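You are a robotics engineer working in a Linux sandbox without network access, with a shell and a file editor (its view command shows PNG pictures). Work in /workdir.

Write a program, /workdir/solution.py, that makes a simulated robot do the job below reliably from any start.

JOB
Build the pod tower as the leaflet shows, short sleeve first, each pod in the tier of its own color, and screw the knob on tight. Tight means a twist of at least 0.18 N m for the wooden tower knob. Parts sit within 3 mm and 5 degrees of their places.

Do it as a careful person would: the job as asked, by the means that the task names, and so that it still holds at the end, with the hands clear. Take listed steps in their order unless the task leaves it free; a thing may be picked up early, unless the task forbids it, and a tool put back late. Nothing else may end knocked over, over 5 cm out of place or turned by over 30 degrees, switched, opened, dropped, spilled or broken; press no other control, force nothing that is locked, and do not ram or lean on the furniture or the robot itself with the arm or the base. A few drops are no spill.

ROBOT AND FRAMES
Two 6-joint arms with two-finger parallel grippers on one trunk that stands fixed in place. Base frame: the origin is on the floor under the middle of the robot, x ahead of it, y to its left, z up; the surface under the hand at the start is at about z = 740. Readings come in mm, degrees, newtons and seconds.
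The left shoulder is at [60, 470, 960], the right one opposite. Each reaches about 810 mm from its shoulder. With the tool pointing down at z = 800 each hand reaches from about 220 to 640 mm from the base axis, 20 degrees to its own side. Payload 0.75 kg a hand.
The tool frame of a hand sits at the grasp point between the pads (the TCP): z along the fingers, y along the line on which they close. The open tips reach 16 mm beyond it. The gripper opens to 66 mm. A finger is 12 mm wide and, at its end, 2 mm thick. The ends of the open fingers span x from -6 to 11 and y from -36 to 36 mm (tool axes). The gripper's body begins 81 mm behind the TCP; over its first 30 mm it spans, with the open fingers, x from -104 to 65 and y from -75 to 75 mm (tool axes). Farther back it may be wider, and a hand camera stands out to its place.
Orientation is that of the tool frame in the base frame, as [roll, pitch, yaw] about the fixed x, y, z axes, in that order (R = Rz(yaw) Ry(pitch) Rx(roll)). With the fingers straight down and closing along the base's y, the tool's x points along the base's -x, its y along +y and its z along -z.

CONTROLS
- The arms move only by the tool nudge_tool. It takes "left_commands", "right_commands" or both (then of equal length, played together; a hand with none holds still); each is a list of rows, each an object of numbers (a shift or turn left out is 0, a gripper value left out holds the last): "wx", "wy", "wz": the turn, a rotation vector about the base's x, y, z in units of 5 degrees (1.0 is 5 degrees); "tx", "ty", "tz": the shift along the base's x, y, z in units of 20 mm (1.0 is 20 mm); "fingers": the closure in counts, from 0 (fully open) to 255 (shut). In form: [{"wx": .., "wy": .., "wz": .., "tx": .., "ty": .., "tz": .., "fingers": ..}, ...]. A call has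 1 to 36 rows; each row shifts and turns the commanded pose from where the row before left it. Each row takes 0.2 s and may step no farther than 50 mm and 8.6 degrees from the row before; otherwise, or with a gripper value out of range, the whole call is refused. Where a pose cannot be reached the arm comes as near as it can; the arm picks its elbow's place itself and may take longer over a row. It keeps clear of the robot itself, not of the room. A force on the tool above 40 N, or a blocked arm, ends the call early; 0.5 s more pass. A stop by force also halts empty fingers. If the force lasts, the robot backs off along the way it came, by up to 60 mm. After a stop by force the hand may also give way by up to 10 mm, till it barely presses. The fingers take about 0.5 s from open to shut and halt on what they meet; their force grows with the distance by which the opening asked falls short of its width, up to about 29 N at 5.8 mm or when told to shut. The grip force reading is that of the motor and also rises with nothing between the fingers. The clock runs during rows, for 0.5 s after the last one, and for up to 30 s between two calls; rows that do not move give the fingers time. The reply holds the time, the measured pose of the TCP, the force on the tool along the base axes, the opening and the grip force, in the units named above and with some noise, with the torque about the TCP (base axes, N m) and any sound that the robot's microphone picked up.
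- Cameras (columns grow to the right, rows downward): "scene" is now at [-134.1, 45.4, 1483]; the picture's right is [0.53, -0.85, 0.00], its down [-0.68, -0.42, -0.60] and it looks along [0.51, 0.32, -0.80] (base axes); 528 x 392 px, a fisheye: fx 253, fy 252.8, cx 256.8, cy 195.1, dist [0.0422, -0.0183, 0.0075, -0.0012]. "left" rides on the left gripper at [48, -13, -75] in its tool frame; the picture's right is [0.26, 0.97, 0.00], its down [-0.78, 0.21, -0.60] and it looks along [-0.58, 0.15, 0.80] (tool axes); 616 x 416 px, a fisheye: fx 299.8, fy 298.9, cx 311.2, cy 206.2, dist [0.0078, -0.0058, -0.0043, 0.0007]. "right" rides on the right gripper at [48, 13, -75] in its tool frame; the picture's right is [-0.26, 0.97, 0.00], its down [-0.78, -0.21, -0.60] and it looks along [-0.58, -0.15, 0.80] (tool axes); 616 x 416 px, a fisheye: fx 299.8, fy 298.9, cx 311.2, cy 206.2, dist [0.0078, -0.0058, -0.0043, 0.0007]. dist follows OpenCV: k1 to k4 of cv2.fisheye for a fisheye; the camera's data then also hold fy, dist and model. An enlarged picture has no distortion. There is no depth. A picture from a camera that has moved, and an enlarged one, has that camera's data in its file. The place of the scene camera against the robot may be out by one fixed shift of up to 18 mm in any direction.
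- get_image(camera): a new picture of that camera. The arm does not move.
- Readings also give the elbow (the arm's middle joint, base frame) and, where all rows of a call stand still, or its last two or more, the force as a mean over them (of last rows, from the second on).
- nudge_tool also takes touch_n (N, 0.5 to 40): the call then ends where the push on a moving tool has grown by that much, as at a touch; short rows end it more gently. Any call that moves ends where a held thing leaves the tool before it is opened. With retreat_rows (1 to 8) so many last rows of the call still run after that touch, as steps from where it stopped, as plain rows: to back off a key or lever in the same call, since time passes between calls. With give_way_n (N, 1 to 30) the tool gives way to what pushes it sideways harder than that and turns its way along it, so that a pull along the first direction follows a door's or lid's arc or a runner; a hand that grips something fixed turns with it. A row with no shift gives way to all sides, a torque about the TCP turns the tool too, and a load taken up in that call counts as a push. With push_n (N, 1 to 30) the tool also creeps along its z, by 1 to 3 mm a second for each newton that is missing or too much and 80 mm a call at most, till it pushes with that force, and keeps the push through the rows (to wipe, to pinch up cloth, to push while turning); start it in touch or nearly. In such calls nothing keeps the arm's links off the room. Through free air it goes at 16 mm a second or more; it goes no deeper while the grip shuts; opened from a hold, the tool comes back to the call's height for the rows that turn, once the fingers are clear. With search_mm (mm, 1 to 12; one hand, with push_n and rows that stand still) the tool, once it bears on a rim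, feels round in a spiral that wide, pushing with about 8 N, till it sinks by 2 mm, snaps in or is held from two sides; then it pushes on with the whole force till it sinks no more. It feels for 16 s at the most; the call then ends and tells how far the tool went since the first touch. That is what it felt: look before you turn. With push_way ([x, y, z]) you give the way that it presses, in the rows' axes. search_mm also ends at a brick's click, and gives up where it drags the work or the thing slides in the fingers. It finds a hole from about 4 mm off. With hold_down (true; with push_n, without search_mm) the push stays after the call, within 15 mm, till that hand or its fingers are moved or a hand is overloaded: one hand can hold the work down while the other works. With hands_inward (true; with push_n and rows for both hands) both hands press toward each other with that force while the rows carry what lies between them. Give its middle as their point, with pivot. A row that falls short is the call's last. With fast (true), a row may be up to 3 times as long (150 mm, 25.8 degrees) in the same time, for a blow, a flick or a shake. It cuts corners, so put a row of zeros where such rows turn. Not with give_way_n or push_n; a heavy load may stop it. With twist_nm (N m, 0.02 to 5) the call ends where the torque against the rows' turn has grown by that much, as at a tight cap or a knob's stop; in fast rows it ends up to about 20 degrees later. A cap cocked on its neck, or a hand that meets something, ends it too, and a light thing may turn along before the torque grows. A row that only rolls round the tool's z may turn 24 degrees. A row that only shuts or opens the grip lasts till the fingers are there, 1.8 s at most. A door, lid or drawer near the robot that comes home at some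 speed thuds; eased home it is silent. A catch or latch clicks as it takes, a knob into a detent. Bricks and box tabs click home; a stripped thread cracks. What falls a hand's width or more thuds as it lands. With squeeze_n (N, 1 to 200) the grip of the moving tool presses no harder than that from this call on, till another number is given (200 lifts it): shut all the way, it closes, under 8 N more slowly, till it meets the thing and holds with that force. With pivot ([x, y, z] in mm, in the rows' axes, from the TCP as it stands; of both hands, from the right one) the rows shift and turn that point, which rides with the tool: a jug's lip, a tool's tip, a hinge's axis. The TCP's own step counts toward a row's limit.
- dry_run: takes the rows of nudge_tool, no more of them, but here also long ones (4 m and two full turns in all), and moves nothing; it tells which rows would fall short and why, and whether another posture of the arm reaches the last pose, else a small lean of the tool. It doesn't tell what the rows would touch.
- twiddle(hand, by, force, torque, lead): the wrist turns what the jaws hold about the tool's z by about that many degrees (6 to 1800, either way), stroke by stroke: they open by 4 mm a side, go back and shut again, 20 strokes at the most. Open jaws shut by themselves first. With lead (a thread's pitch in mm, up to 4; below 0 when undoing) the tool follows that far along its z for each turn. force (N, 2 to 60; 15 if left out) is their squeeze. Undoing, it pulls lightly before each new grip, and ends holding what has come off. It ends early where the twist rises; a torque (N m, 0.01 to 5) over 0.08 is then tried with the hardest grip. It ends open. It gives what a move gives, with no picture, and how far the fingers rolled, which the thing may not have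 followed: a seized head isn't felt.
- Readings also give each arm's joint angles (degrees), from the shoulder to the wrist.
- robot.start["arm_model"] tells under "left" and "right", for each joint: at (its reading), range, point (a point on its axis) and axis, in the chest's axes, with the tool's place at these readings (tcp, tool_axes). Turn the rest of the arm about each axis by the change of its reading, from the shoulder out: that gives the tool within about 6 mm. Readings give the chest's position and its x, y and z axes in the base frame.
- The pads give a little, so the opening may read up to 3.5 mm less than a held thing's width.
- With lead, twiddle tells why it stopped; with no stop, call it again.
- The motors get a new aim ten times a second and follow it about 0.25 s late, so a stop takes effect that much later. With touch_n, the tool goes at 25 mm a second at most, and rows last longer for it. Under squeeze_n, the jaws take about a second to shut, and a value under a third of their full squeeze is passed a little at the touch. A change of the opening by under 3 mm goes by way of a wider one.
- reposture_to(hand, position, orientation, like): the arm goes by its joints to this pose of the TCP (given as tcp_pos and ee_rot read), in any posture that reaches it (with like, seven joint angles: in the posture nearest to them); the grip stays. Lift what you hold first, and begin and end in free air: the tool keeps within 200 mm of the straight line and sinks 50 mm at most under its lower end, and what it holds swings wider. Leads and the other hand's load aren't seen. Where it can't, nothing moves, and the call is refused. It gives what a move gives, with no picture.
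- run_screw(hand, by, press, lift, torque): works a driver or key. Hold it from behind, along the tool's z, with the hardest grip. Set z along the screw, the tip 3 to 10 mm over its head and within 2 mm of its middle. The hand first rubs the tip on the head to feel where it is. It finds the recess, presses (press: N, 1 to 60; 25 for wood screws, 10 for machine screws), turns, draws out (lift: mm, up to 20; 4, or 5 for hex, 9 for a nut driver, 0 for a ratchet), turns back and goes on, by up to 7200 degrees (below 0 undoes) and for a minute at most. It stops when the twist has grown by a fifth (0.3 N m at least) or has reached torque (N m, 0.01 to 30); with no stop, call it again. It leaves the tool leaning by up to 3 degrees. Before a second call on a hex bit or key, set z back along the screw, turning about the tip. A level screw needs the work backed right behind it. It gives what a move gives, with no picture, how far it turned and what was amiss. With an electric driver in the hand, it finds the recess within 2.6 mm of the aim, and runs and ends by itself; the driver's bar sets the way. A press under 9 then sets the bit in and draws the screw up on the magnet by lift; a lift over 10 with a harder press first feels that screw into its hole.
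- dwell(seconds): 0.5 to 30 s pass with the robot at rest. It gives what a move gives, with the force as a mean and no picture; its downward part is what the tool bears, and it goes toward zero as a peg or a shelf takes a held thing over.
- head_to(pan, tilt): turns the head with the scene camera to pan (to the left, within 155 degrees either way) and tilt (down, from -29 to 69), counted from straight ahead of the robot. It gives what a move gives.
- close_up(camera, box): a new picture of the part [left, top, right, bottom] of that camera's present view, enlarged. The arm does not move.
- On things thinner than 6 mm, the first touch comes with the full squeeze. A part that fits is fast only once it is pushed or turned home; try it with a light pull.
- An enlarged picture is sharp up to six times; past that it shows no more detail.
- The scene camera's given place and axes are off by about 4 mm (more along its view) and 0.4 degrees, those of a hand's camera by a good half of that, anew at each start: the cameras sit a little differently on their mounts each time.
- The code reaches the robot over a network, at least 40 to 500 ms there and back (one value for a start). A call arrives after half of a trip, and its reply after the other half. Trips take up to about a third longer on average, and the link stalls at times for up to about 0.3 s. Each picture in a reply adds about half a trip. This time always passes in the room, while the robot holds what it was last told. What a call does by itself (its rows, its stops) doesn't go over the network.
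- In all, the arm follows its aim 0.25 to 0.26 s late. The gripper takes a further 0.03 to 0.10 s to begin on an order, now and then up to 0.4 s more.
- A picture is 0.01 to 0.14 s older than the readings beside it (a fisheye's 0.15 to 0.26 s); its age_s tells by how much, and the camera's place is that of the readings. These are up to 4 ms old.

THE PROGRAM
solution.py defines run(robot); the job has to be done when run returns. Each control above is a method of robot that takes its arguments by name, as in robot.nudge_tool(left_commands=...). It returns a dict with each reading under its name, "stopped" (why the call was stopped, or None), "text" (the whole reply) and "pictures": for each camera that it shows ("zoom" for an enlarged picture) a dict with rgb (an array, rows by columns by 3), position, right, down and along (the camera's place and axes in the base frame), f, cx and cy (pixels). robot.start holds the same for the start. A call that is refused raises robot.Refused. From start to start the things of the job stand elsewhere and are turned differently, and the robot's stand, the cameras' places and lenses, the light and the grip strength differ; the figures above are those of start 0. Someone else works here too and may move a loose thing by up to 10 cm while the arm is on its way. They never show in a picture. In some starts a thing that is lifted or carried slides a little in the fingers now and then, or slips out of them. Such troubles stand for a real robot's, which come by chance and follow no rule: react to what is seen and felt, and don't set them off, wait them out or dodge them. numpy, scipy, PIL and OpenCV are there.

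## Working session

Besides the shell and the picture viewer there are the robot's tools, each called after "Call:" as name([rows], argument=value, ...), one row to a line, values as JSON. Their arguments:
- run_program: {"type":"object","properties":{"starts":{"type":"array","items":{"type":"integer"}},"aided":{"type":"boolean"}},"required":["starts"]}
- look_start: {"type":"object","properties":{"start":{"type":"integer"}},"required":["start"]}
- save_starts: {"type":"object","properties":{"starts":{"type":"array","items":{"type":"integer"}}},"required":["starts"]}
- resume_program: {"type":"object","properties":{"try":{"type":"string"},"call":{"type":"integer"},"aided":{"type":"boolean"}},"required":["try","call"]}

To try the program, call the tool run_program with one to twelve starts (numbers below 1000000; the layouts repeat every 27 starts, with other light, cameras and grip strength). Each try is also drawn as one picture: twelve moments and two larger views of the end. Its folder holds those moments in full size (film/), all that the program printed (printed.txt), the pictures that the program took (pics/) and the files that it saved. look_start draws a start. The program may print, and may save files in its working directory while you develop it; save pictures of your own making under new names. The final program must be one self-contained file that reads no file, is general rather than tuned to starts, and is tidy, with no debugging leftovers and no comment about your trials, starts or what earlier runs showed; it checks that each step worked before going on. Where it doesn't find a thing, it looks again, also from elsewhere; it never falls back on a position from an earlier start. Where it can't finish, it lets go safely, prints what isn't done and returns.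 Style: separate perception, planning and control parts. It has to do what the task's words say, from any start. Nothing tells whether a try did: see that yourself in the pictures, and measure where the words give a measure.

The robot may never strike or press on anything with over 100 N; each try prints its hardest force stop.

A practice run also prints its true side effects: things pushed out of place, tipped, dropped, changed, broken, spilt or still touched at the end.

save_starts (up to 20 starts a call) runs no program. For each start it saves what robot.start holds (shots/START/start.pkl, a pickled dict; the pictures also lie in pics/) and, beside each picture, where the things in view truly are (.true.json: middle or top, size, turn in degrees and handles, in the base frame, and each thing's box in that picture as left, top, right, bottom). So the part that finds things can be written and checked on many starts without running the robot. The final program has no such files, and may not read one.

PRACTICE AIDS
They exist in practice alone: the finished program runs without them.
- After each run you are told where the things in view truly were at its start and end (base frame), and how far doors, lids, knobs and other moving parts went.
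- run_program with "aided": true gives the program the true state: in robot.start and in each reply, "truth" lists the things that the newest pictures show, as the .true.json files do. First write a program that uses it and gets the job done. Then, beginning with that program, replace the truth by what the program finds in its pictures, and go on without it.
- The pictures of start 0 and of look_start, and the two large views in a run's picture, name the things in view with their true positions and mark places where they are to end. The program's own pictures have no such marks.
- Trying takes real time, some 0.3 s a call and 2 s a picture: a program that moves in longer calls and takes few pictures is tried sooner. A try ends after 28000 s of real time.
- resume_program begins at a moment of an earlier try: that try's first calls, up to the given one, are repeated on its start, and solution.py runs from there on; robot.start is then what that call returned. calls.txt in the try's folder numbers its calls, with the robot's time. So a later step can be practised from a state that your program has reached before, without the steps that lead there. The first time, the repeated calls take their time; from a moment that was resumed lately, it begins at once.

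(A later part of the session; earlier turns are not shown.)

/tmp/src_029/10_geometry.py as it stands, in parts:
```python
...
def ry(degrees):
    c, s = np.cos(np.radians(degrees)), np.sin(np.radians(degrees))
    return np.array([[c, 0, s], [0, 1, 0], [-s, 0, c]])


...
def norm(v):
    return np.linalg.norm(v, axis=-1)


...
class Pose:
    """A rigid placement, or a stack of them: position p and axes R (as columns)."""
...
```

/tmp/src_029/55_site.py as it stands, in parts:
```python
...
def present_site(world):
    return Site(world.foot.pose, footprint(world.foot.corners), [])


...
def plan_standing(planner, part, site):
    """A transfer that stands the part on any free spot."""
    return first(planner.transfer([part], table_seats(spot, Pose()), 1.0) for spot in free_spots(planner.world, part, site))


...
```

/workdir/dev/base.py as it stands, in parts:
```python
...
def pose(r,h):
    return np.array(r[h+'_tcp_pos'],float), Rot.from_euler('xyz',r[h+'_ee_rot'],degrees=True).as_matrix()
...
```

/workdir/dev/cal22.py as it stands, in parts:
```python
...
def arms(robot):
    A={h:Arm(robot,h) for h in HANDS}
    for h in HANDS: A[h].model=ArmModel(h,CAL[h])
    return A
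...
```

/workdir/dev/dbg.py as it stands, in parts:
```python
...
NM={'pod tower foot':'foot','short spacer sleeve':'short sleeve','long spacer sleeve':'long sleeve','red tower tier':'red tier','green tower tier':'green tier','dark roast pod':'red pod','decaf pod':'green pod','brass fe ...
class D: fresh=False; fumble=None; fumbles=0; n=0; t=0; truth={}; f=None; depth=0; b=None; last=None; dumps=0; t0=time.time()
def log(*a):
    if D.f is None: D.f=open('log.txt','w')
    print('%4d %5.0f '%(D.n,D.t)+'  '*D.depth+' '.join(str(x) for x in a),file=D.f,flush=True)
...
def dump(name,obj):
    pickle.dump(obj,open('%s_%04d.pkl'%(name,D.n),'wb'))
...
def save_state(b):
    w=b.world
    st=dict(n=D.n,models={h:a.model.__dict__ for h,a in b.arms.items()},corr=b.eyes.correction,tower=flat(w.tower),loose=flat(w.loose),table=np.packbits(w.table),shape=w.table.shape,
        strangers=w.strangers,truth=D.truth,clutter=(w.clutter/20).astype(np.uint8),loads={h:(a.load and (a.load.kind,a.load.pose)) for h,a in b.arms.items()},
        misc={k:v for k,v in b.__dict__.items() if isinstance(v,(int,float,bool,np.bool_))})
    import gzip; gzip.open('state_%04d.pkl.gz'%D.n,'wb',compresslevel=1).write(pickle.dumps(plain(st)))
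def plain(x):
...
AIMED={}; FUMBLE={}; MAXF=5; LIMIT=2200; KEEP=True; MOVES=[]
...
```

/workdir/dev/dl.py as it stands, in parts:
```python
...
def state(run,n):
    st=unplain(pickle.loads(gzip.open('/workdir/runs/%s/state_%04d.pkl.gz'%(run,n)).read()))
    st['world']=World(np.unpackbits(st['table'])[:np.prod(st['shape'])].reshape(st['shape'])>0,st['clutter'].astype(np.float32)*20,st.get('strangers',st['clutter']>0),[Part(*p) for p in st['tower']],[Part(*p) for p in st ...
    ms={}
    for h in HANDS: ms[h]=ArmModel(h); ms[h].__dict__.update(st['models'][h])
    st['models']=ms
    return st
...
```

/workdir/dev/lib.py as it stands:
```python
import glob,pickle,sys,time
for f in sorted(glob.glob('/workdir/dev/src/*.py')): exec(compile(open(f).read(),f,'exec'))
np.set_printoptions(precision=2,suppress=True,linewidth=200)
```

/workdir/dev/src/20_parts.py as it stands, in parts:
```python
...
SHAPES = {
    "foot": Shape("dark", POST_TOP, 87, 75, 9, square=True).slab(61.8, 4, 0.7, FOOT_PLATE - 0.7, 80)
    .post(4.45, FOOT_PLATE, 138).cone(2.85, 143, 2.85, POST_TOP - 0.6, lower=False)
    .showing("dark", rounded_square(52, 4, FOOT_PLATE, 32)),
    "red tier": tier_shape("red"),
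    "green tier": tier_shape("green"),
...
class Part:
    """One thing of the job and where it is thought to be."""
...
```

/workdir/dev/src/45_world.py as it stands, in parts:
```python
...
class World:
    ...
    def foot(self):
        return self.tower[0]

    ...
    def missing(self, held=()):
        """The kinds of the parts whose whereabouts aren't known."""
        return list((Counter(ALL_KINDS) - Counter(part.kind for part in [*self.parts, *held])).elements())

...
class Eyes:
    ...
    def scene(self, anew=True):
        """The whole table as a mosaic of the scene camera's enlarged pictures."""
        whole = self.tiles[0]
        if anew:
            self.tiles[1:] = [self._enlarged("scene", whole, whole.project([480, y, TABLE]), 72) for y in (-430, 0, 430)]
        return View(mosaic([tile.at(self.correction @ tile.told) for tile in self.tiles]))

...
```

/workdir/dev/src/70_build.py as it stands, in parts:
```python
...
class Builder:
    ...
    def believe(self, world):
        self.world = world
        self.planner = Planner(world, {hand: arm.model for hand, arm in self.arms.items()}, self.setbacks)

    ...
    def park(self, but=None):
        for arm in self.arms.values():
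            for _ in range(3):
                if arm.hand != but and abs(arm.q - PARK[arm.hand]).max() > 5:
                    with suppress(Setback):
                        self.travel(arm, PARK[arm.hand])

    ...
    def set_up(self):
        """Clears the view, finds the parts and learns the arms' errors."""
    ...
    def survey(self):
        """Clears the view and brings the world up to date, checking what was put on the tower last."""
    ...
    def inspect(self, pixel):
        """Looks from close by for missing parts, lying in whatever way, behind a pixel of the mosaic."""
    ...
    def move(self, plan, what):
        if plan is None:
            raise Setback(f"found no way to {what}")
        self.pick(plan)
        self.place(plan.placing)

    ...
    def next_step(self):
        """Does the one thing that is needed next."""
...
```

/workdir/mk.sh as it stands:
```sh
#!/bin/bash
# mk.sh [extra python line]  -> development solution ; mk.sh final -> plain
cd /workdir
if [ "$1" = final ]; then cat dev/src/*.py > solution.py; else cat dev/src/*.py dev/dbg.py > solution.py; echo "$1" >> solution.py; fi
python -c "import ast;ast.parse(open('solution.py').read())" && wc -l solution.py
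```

View /tmp/o.png

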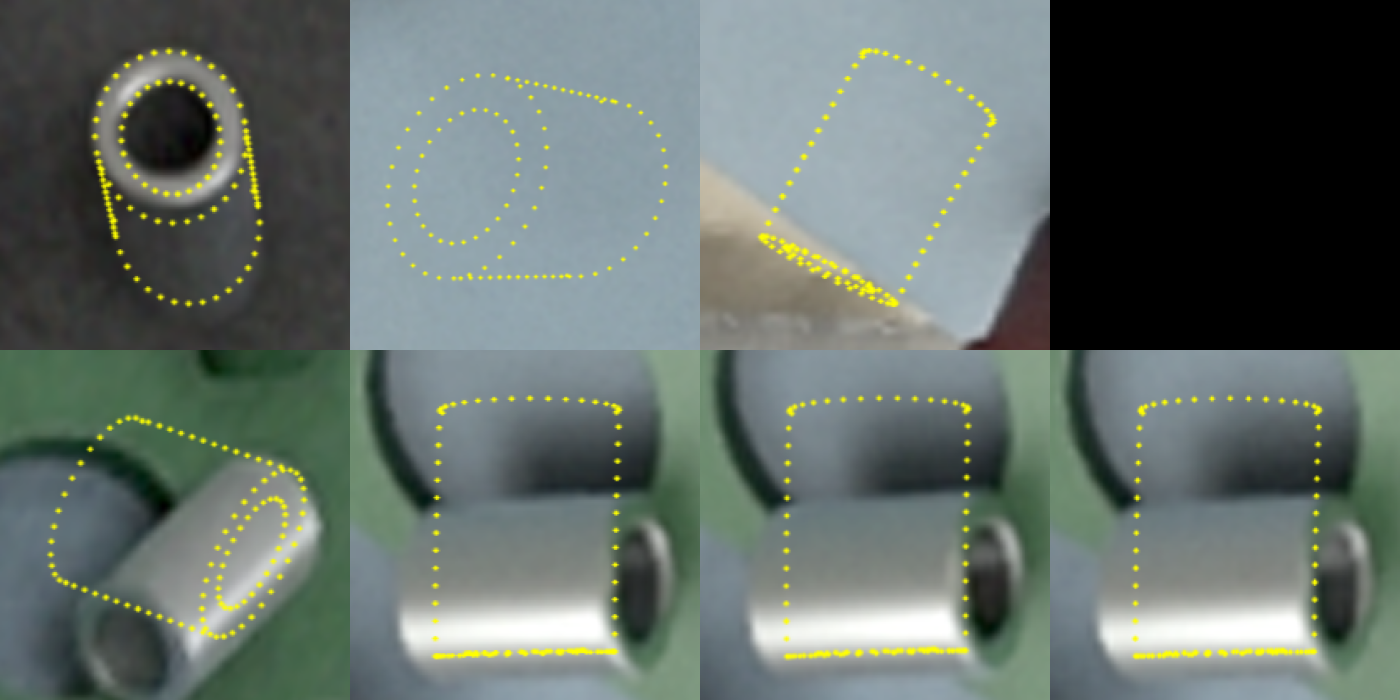

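```bash
cd /workdir; python - <<'E'
exec(open('/workdir/dev/dl.py').read())
st=state('029_start7',124)
print([t for t in st['truth'] if 'sleeve' in t['name'] or 'knob' in t['name'] or 'tier' in t['name']])
E
cat > dev/drops.py <<'E'

# ---- dev: drop parts on other parts and store what the cameras then see ----
def collect(s):
    s.set_up(); rng=np.random.default_rng(int(abs(s.arms['left'].q[0])*1e6)%2**31)
    K=STAGES[int(round(s.world.foot.pose.p[0]*7+s.world.foot.pose.p[1]*3))%len(STAGES)]; log('STAGE',K)
    for _ in range(30):
        if len(s.world.tower)>=K: break
        try: s.next_step()
        except Setback: s.setbacks+=1
        s.survey()
    done=[]
    for i in range(12):
        if any(a.load for a in s.arms.values()):
            with suppress(Setback): s.next_step()
            s.survey(); continue
        cs=[p for p in s.world.loose if p.pose.lean<5 and not p.perched and all(norm(p.middle-d)>15 for d in done)]
        if not cs: break
        w=np.array([{'pod':0.35,'tier':0.6}.get(p.kind.split()[-1],1) for p in cs]); part=cs[rng.choice(len(cs),p=w/w.sum())]
        done.append(part.middle); plan=plan_standing(s.planner,part,present_site(s.world))
        if not plan: continue
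        AIMED[part.kind.split()[-1]]=1; s.setbacks=0; before=s.surveyed
        try: s.move(plan,'x')
        except Setback: s.setbacks+=1
        s.suspects=[]; s.survey()
        news=[t for t in D.truth if NM.get(t['name']) and t['name']!='pod tower foot' and all(p.kind!=NM[t['name']] or norm(p.middle-t['centre'])>7 for p in s.world.parts)]
        log('UNKNOWN',[(t['name'],t['centre'],t.get('tilt')) for t in news])
        truth=D.truth; cases=[]
        if s.world.missing():
            fs=globals()['find_stray']
            def spy(views,kind,places):
                r=fs(views,kind,places); cases.append((views,kind,places,r)); return r
            globals()['find_stray']=spy; world=s.world
            for px in s.suspects[:2]:
                if s.world.missing():
                    with suppress(Setback): s.inspect(px)
            globals()['find_stray']=fs
            pickle.dump(plain(dict(before=before,after=s.surveyed,suspects=s.suspects,cases=cases,truth=truth,news=news,models={h:a.model.__dict__ for h,a in s.arms.items()})),open('case_%04d.pkl'%D.n,'wb'))
            loose=list(world.loose)
            for t in news:
                k=NM[t['name']]; got=[p for p in s.world.loose if p.kind==k and p not in world.loose and norm(p.middle-t['centre'])<5]
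                if k in replace(world,loose=loose).missing():
                    R=ry(t.get('tilt',0)); loose.append(got[0] if got else Part(k,Pose(np.array(t['centre'])-R[:,2]*SHAPES[k].height/2,R))); done.append(np.array(t['centre']))
            s.believe(replace(world,loose=loose)); s.park(); s.surveyed=(s.eyes.scene(),s.world); save_state(s)
Builder.build=collect; KEEP=False; MAXF=99; LIMIT=1500; STAGES=[1,1,3,4,7,9]
E
./mk.sh "$(cat dev/drops.py)"
```

```text
[{'name': 'short spacer sleeve', 'centre': [404.0, -333.0, 756.0], 'size': [21.0, 21.0, 28.0], 'yaw': -135.0, 'tilt': 90, 'foot_top_z': [742.0, 769.0]}, {'name': 'red tower tier', 'centre': [443.0, 187.0, 752.0], 'size': [122.0, 122.0, 24.0], 'yaw': -65.0, 'tilt': 0, 'foot_top_z': [740.0, 764.0]}, {'name': 'long spacer sleeve', 'centre': [270.0, 284.0, 767.0], 'size': [21.0, 21.0, 54.0], 'yaw': -24.0, 'tilt': 0, 'foot_top_z': [740.0, 794.0]}, {'name': 'green tower tier', 'centre': [452.0, -346.0, 752.0], 'size': [122.0, 122.0, 24.0], 'yaw': 8.0, 'tilt': 0, 'foot_top_z': [740.0, 764.0]}, {'name': 'wooden tower knob', 'centre': [572.0, -130.0, 755.0], 'size': [34.0, 34.0, 34.0], 'yaw': 33.0, 'tilt': 71, 'foot_top_z': [728.0, 783.0]}]
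2579 solution.py
```

Call:
run_program(starts=[100,101,102,103,104,105,106,107], aided=true)

```text
start 100: the program ran to its end; ended at 1522 s after 371 calls; force stops 0; side effects: tower pod00 is still touched; picture: runs/030_start100/film.png
truly, at the start (base frame, mm): pod tower foot middle [566.0, -2.0, 824.0], turned -157.0 degrees; short spacer sleeve middle [397.0, -121.0, 754.0], turned -78.0 degrees; red tower tier middle [607.0, 167.0, 752.0], turned -82.0 degrees; dark roast pod middle [429.0, 151.0, 762.0], turned 62.0 degrees; dark roast pod middle [346.0, -184.0, 762.0], turned 19.0 degrees; dark roast pod middle [493.0, -139.0, 762.0], turned 104.0 degrees; dark roast pod middle [580.0, 297.0, 762.0], turned 149.0 degrees; long spacer sleeve middle [378.0, 21.0, 767.0], turned -126.0 degrees; green tower tier middle [618.0, -165.0, 752.0], turned 95.0 degrees; decaf pod middle [430.0, -224.0, 762.0], turned 172.0 degrees; decaf pod middle [376.0, 234.0, 762.0], turned 98.0 degrees; decaf pod middle [433.0, 329.0, 762.0], turned -120.0 degrees; decaf pod middle [507.0, -404.0, 762.0], turned -120.0 degrees; brass ferrule middle [416.0, -36.0, 746.0], turned 92.0 degrees; wooden tower knob middle [597.0, -353.0, 757.0], turned -173.0 degrees
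truly, at the end (base frame, mm): pod tower foot middle [566.0, -2.0, 824.0], turned -157.0 degrees; short spacer sleeve middle [376.0, -76.0, 750.0], turned -81.0 degrees; red tower tier middle [400.0, -33.0, 763.0], turned -78.0 degrees; dark roast pod middle [170.0, 20.0, 69.0], turned 96.0 degrees; dark roast pod middle [519.0, -478.0, 782.0], turned 11.0 degrees; dark roast pod middle [493.0, -139.0, 762.0], turned 104.0 degrees; dark roast pod middle [429.0, 119.0, 762.0], turned 121.0 degrees; long spacer sleeve middle [344.0, 67.0, 750.0], turned 6.0 degrees; green tower tier middle [618.0, -165.0, 752.0], turned 95.0 degrees; decaf pod middle [568.0, -362.0, 762.0], turned -102.0 degrees; decaf pod middle [512.0, 7.0, 776.0], turned -26.0 degrees; decaf pod middle [533.0, 258.0, 761.0], turned -147.0 degrees; decaf pod middle [507.0, -404.0, 762.0], turned -120.0 degrees; wooden tower knob middle [589.0, -200.0, 756.0], turned 161.0 degrees; whole shallot middle [422.0, -501.0, 755.0], turned -20.0 degrees; brown mailer left front ear middle [394.0, -684.0, 741.0], turned to -0.0 degrees (shut 90.0, open 0.0)
truly, parts that move: brown mailer left front ear turns from 90 (shut) to 0 (open) degrees: -0 at the start, -0 to -0 on the way, -0 at the end
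Stopped: dev time limit. Not done: short sleeve, red tier, red pod, long sleeve, green tier, green pod, ferrule, knob, tightening the knob.

start 101: the program ran to its end; ended at 1171 s after 399 calls; force stops 0; side effects: tower pod01 on the floor; tower sleeve1 on the floor; picture: runs/030_start101/film.png
truly, at the start (base frame, mm): pod tower foot middle [542.0, 88.0, 824.0], turned 158.0 degrees; short spacer sleeve middle [385.0, 60.0, 754.0], turned -88.0 degrees; red tower tier middle [564.0, 253.0, 752.0], turned -92.0 degrees; dark roast pod middle [375.0, 159.0, 762.0], turned -19.0 degrees; dark roast pod middle [320.0, 65.0, 762.0], turned -179.0 degrees; dark roast pod middle [463.0, -111.0, 762.0], turned -145.0 degrees; dark roast pod middle [355.0, 311.0, 762.0], turned -67.0 degrees; long spacer sleeve middle [447.0, 277.0, 767.0], turned -43.0 degrees; green tower tier middle [601.0, -79.0, 752.0], turned -85.0 degrees; decaf pod middle [348.0, -78.0, 762.0], turned -36.0 degrees; decaf pod middle [642.0, 392.0, 762.0], turned 77.0 degrees; decaf pod middle [333.0, 419.0, 762.0], turned -75.0 degrees; decaf pod middle [383.0, -301.0, 762.0], turned 180.0 degrees; brass ferrule middle [319.0, -259.0, 746.0], turned 152.0 degrees; wooden tower knob middle [384.0, -154.0, 757.0], turned -107.0 degrees
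truly, at the end (base frame, mm): pod tower foot middle [366.0, 71.0, 824.0], turned 157.0 degrees; red tower tier middle [366.0, 70.0, 794.0], turned -113.0 degrees; dark roast pod middle [330.0, 424.0, 806.0], turned 55.0 degrees; dark roast pod middle [381.0, -298.0, 806.0], turned -145.0 degrees; dark roast pod middle [355.0, 311.0, 762.0], turned -67.0 degrees; green tower tier middle [307.0, 65.0, 814.0], turned -38.0 degrees; decaf pod middle [316.0, -11.0, 762.0], turned -35.0 degrees; decaf pod middle [352.0, 115.0, 797.0], turned 85.0 degrees; decaf pod middle [331.0, 417.0, 762.0], turned -75.0 degrees; decaf pod middle [382.0, -302.0, 762.0], turned 179.0 degrees; brass ferrule middle [319.0, -259.0, 746.0], turned 152.0 degrees; wooden tower knob middle [404.0, 42.0, 808.0], turned 104.0 degrees; brown mailer left front ear middle [343.0, -584.0, 741.0], turned to -0.0 degrees (shut 90.0, open 0.0); whole shallot middle [372.0, -401.0, 755.0], turned -20.0 degrees; brown mailer left wall top middle [443.0, -545.0, 741.0], turned to 0.0 degrees (shut 90.0, open 0.0); brown mailer left inner wall middle [443.0, -511.0, 741.0], turned to 0.0 degrees (shut 90.0, open 0.0)
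truly, parts that move: brown mailer left front ear turns from 90 (shut) to 0 (open) degrees: -0 at the start, -0 to -0 on the way, -0 at the end; brown mailer left wall top turns from 90 (shut) to 0 (open) degrees: 0 at the start, 0 to 0 on the way, 0 at the end; brown mailer left inner wall turns from 90 (shut) to 0 (open) degrees: 0 at the start, 0 to 0 on the way, 0 at the end
Stopped: the tower is not to be seen. Not done: red pod, long sleeve, green tier, green pod, ferrule, knob, tightening the knob.

start 102: the program ran to its end; ended at 1312 s after 520 calls; force stops 0; side effects: tower pod13 on the floor; tower pod12 is still touched; picture: runs/030_start102/film.png
truly, at the start (base frame, mm): pod tower foot middle [560.0, 83.0, 824.0], turned 108.0 degrees; short spacer sleeve middle [393.0, 126.0, 754.0], turned 7.0 degrees; red tower tier middle [604.0, 307.0, 752.0], turned -79.0 degrees; dark roast pod middle [398.0, 283.0, 762.0], turned -4.0 degrees; dark roast pod middle [346.0, -228.0, 762.0], turned -60.0 degrees; dark roast pod middle [389.0, -308.0, 762.0], turned 35.0 degrees; dark roast pod middle [324.0, 78.0, 762.0], turned -138.0 degrees; long spacer sleeve middle [435.0, 104.0, 767.0], turned 95.0 degrees; green tower tier middle [568.0, -156.0, 752.0], turned -93.0 degrees; decaf pod middle [453.0, -45.0, 762.0], turned 3.0 degrees; decaf pod middle [346.0, 366.0, 762.0], turned 149.0 degrees; decaf pod middle [443.0, 214.0, 762.0], turned 11.0 degrees; decaf pod middle [615.0, -298.0, 762.0], turned -24.0 degrees; brass ferrule middle [363.0, -4.0, 746.0], turned -173.0 degrees; wooden tower knob middle [430.0, -169.0, 757.0], turned -46.0 degrees; whole shallot middle [372.0, -451.0, 755.0], turned -20.0 degrees
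truly, at the end (base frame, mm): pod tower foot middle [373.0, -73.0, 824.0], turned 108.0 degrees; red tower tier middle [374.0, -73.0, 794.0], turned -74.0 degrees; dark roast pod middle [332.0, -50.0, 782.0], turned 162.0 degrees; dark roast pod middle [351.0, -115.0, 782.0], turned 119.0 degrees; dark roast pod middle [415.0, -95.0, 782.0], turned -130.0 degrees; dark roast pod middle [397.0, -30.0, 782.0], turned -63.0 degrees; long spacer sleeve middle [338.0, 27.0, 750.0], turned -153.0 degrees; green tower tier middle [513.0, -133.0, 759.0], turned -93.0 degrees; decaf pod middle [656.0, 114.0, 761.0], turned -59.0 degrees; decaf pod middle [128.0, 116.0, 66.0], turned 40.0 degrees; decaf pod middle [77.0, 102.0, 160.0], turned -79.0 degrees; decaf pod middle [269.0, -357.0, 26.0], turned 3.0 degrees; brass ferrule middle [461.0, -361.0, 746.0], turned 22.0 degrees; wooden tower knob middle [437.0, -388.0, 755.0], turned -42.0 degrees; whole shallot middle [372.0, -451.0, 755.0], turned -20.0 degrees; brown mailer left front ear middle [343.0, -634.0, 741.0], turned to -0.0 degrees (shut 90.0, open 0.0)
truly, parts that move: brown mailer left front ear turns from 90 (shut) to 0 (open) degrees: -0 at the start, -0 to -0 on the way, -0 at the end
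The tower is built and the knob is tight.

start 103: the program ran to its end; ended at 1527 s after 561 calls; force stops 0; side effects: tower pod12 on the floor; picture: runs/030_start103/film.png
truly, at the start (base frame, mm): pod tower foot middle [549.0, 51.0, 824.0], turned 78.0 degrees; short spacer sleeve middle [288.0, 333.0, 754.0], turned 109.0 degrees; red tower tier middle [549.0, 231.0, 752.0], turned -90.0 degrees; dark roast pod middle [370.0, 460.0, 762.0], turned -122.0 degrees; dark roast pod middle [296.0, 25.0, 762.0], turned 87.0 degrees; dark roast pod middle [410.0, -199.0, 762.0], turned 163.0 degrees; dark roast pod middle [423.0, 340.0, 762.0], turned 176.0 degrees; long spacer sleeve middle [390.0, 130.0, 767.0], turned 108.0 degrees; green tower tier middle [569.0, -173.0, 752.0], turned -167.0 degrees; decaf pod middle [439.0, -107.0, 762.0], turned 122.0 degrees; decaf pod middle [295.0, 153.0, 762.0], turned -168.0 degrees; decaf pod middle [357.0, 239.0, 762.0], turned -116.0 degrees; decaf pod middle [311.0, -143.0, 762.0], turned -65.0 degrees; brass ferrule middle [357.0, 75.0, 746.0], turned 13.0 degrees; wooden tower knob middle [433.0, 24.0, 757.0], turned -70.0 degrees
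truly, at the end (base frame, mm): pod tower foot middle [364.0, -90.0, 824.0], turned 76.0 degrees; red tower tier middle [364.0, -90.0, 794.0], turned -102.0 degrees; dark roast pod middle [404.0, -64.0, 782.0], turned 29.0 degrees; dark roast pod middle [324.0, -116.0, 782.0], turned -155.0 degrees; dark roast pod middle [391.0, -130.0, 782.0], turned 155.0 degrees; dark roast pod middle [338.0, -50.0, 782.0], turned 34.0 degrees; long spacer sleeve middle [364.0, -90.0, 833.0], turned -32.0 degrees; green tower tier middle [365.0, -90.0, 872.0], turned -104.0 degrees; decaf pod middle [417.0, -116.0, 890.0], turned -62.0 degrees; decaf pod middle [296.0, 153.0, 762.0], turned -168.0 degrees; decaf pod middle [111.0, 431.0, 27.0], turned 137.0 degrees; decaf pod middle [323.0, -220.0, 762.0], turned -65.0 degrees; brass ferrule middle [346.0, -32.0, 869.0], turned 13.0 degrees; wooden tower knob middle [491.0, -168.0, 755.0], turned 66.0 degrees; whole shallot middle [322.0, -451.0, 755.0], turned -20.0 degrees; brown mailer left front ear middle [293.0, -634.0, 741.0], turned to -0.0 degrees (shut 90.0, open 0.0)
truly, parts that move: brown mailer left front ear turns from 90 (shut) to 0 (open) degrees: -0 at the start, -0 to -0 on the way, -0 at the end
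y", line 1798, in swing
    return self.follow(path, rest=1)
           ~~~~~~~~~~~^^^^^^^^^^^^^^
  File "solution.py", line 2507, in follow
    q0=s.q; _,aim,slack=s.rows_along(path); r=fo(s,path,rest,contact,**o)
                                              ~~^^^^^^^^^^^^^^^^^^^^^^^^^
  File "solution.py", line 1781, in follow
    self.note(self.robot.nudge_tool(**{self.hand + "_commands": rows[begin:begin + 36]}, **options))
              ~~~~~~~~~~~~~~~~~~~~~^^^^^^^^^^^^^^^^^^^^^^^^^^^^^^^^^^^^^^^^^^^^^^^^^^^^^^^^^^^^^^^^
  File "solution.py", line 2370, in g
    if D.t>LIMIT: raise Stuck('dev time limit')
                  ^^^^^^^^^^^^^^^^^^^^^^^^^^^^^
<run_path>.Stuck: dev time limit

start 104: the program ran to its end; ended at 1503 s after 609 calls; force stops 0; side effects: tower knob on the floor; picture: runs/030_start104/film.png
truly, at the start (base frame, mm): pod tower foot middle [584.0, 122.0, 824.0], turned 89.0 degrees; short spacer sleeve middle [482.0, 495.0, 754.0], turned -107.0 degrees; red tower tier middle [588.0, 337.0, 752.0], turned 162.0 degrees; dark roast pod middle [357.0, 359.0, 762.0], turned -101.0 degrees; dark roast pod middle [439.0, 134.0, 762.0], turned -101.0 degrees; dark roast pod middle [342.0, -42.0, 762.0], turned 19.0 degrees; dark roast pod middle [398.0, 436.0, 762.0], turned 50.0 degrees; long spacer sleeve middle [437.0, 331.0, 767.0], turned 20.0 degrees; green tower tier middle [508.0, -49.0, 752.0], turned 129.0 degrees; decaf pod middle [353.0, 132.0, 762.0], turned -58.0 degrees; decaf pod middle [341.0, 254.0, 762.0], turned -126.0 degrees; decaf pod middle [435.0, 215.0, 762.0], turned -55.0 degrees; decaf pod middle [484.0, -235.0, 762.0], turned -5.0 degrees; brass ferrule middle [307.0, -116.0, 746.0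], turned 11.0 degrees; wooden tower knob middle [554.0, -187.0, 757.0], turned -113.0 degrees; whole shallot middle [372.0, -351.0, 755.0], turned -20.0 degrees
truly, at the end (base frame, mm): pod tower foot middle [366.0, 77.0, 824.0], turned 88.0 degrees; red tower tier middle [367.0, 77.0, 794.0], turned -4.0 degrees; dark roast pod middle [335.0, 113.0, 782.0], turned 71.0 degrees; dark roast pod middle [330.0, 46.0, 782.0], turned 130.0 degrees; dark roast pod middle [398.0, 39.0, 782.0], turned -37.0 degrees; dark roast pod middle [402.0, 109.0, 782.0], turned 29.0 degrees; green tower tier middle [366.0, 76.0, 872.0], turned -2.0 degrees; decaf pod middle [402.0, 110.0, 880.0], turned -39.0 degrees; decaf pod middle [331.0, 112.0, 879.0], turned -49.0 degrees; decaf pod middle [397.0, 251.0, 762.0], turned 62.0 degrees; decaf pod middle [367.0, 172.0, 761.0], turned 165.0 degrees; brass ferrule middle [280.0, 54.0, 753.0], turned -131.0 degrees; wooden tower knob middle [103.0, 397.0, 20.0], turned 75.0 degrees; brown mailer left front ear middle [343.0, -534.0, 741.0], turned to -0.0 degrees (shut 90.0, open 0.0); brown mailer front wall middle [342.0, -670.0, 741.0], turned to 0.0 degrees (shut 90.0, open 0.0); brown mailer left outer wall middle [443.0, -530.0, 741.0], turned to 0.0 degrees (shut 90.0, open 0.0)
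truly, parts that move: brown mailer left front ear turns from 90 (shut) to 0 (open) degrees: -0 at the start, -0 to -0 on the way, -0 at the end; brown mailer front wall turns from 90 (shut) to 0 (open) degrees: 0 at the start, 0 to 0 on the way, 0 at the end; brown mailer left outer wall turns from 90 (shut) to 0 (open) degrees: 0 at the start, 0 to 0 on the way, 0 at the end
Stopped: dev time limit. Not done: green pod, ferrule, knob, tightening the knob.

start 105: the simulator could not run this start; take another

start 106: the simulator could not run this start; take another

start 107: the program did not end by itself; ended at 927 s after 339 calls; force stops 0; side effects: none; picture: runs/030_start107/film.png
truly, at the start (base frame, mm): pod tower foot middle [562.0, 83.0, 824.0], turned -10.0 degrees; short spacer sleeve middle [453.0, 96.0, 754.0], turned -29.0 degrees; red tower tier middle [616.0, 332.0, 752.0], turned 84.0 degrees; dark roast pod middle [364.0, 241.0, 762.0], turned 49.0 degrees; dark roast pod middle [333.0, -109.0, 762.0], turned -108.0 degrees; dark roast pod middle [424.0, 26.0, 762.0], turned -147.0 degrees; dark roast pod middle [363.0, 320.0, 762.0], turned 84.0 degrees; long spacer sleeve middle [438.0, -68.0, 767.0], turned -145.0 degrees; green tower tier middle [500.0, -214.0, 752.0], turned 95.0 degrees; decaf pod middle [323.0, 117.0, 762.0], turned -89.0 degrees; decaf pod middle [383.0, 456.0, 762.0], turned 128.0 degrees; decaf pod middle [490.0, 479.0, 762.0], turned -163.0 degrees; decaf pod middle [330.0, -3.0, 762.0], turned -110.0 degrees; brass ferrule middle [461.0, 248.0, 746.0], turned -88.0 degrees; wooden tower knob middle [449.0, 155.0, 757.0], turned 58.0 degrees; whole shallot middle [372.0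, -401.0, 755.0], turned -20.0 degrees
truly, at the end (base frame, mm): pod tower foot middle [376.0, 114.0, 824.0], turned -8.0 degrees; red tower tier middle [376.0, 114.0, 794.0], turned -10.0 degrees; dark roast pod middle [364.0, 241.0, 762.0], turned 49.0 degrees; dark roast pod middle [331.0, -99.0, 762.0], turned -117.0 degrees; dark roast pod middle [459.0, 342.0, 762.0], turned 123.0 degrees; dark roast pod middle [363.0, 320.0, 762.0], turned 84.0 degrees; long spacer sleeve middle [368.0, -163.0, 750.0], turned 97.0 degrees; green tower tier middle [366.0, -186.0, 767.0], turned 103.0 degrees; decaf pod middle [598.0, 168.0, 762.0], turned 168.0 degrees; decaf pod middle [403.0, 75.0, 782.0], turned 141.0 degrees; decaf pod middle [490.0, 479.0, 762.0], turned -163.0 degrees; decaf pod middle [396.0, -150.0, 780.0], turned -131.0 degrees; wooden tower knob middle [581.0, 463.0, 757.0], turned 149.0 degrees; brown mailer left front ear middle [343.0, -584.0, 741.0], turned to -0.0 degrees (shut 90.0, open 0.0); whole shallot middle [372.0, -401.0, 755.0], turned -20.0 degrees; brown mailer left wall top middle [443.0, -545.0, 741.0], turned to 0.0 degrees (shut 90.0, open 0.0)
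truly, parts that move: brown mailer left front ear turns from 90 (shut) to 0 (open) degrees: -0 at the start, -0 to -0 on the way, -0 at the end; brown mailer left wall top turns from 90 (shut) to 0 (open) degrees: 0 at the start, 0 to 0 on the way, 0 at the end
```

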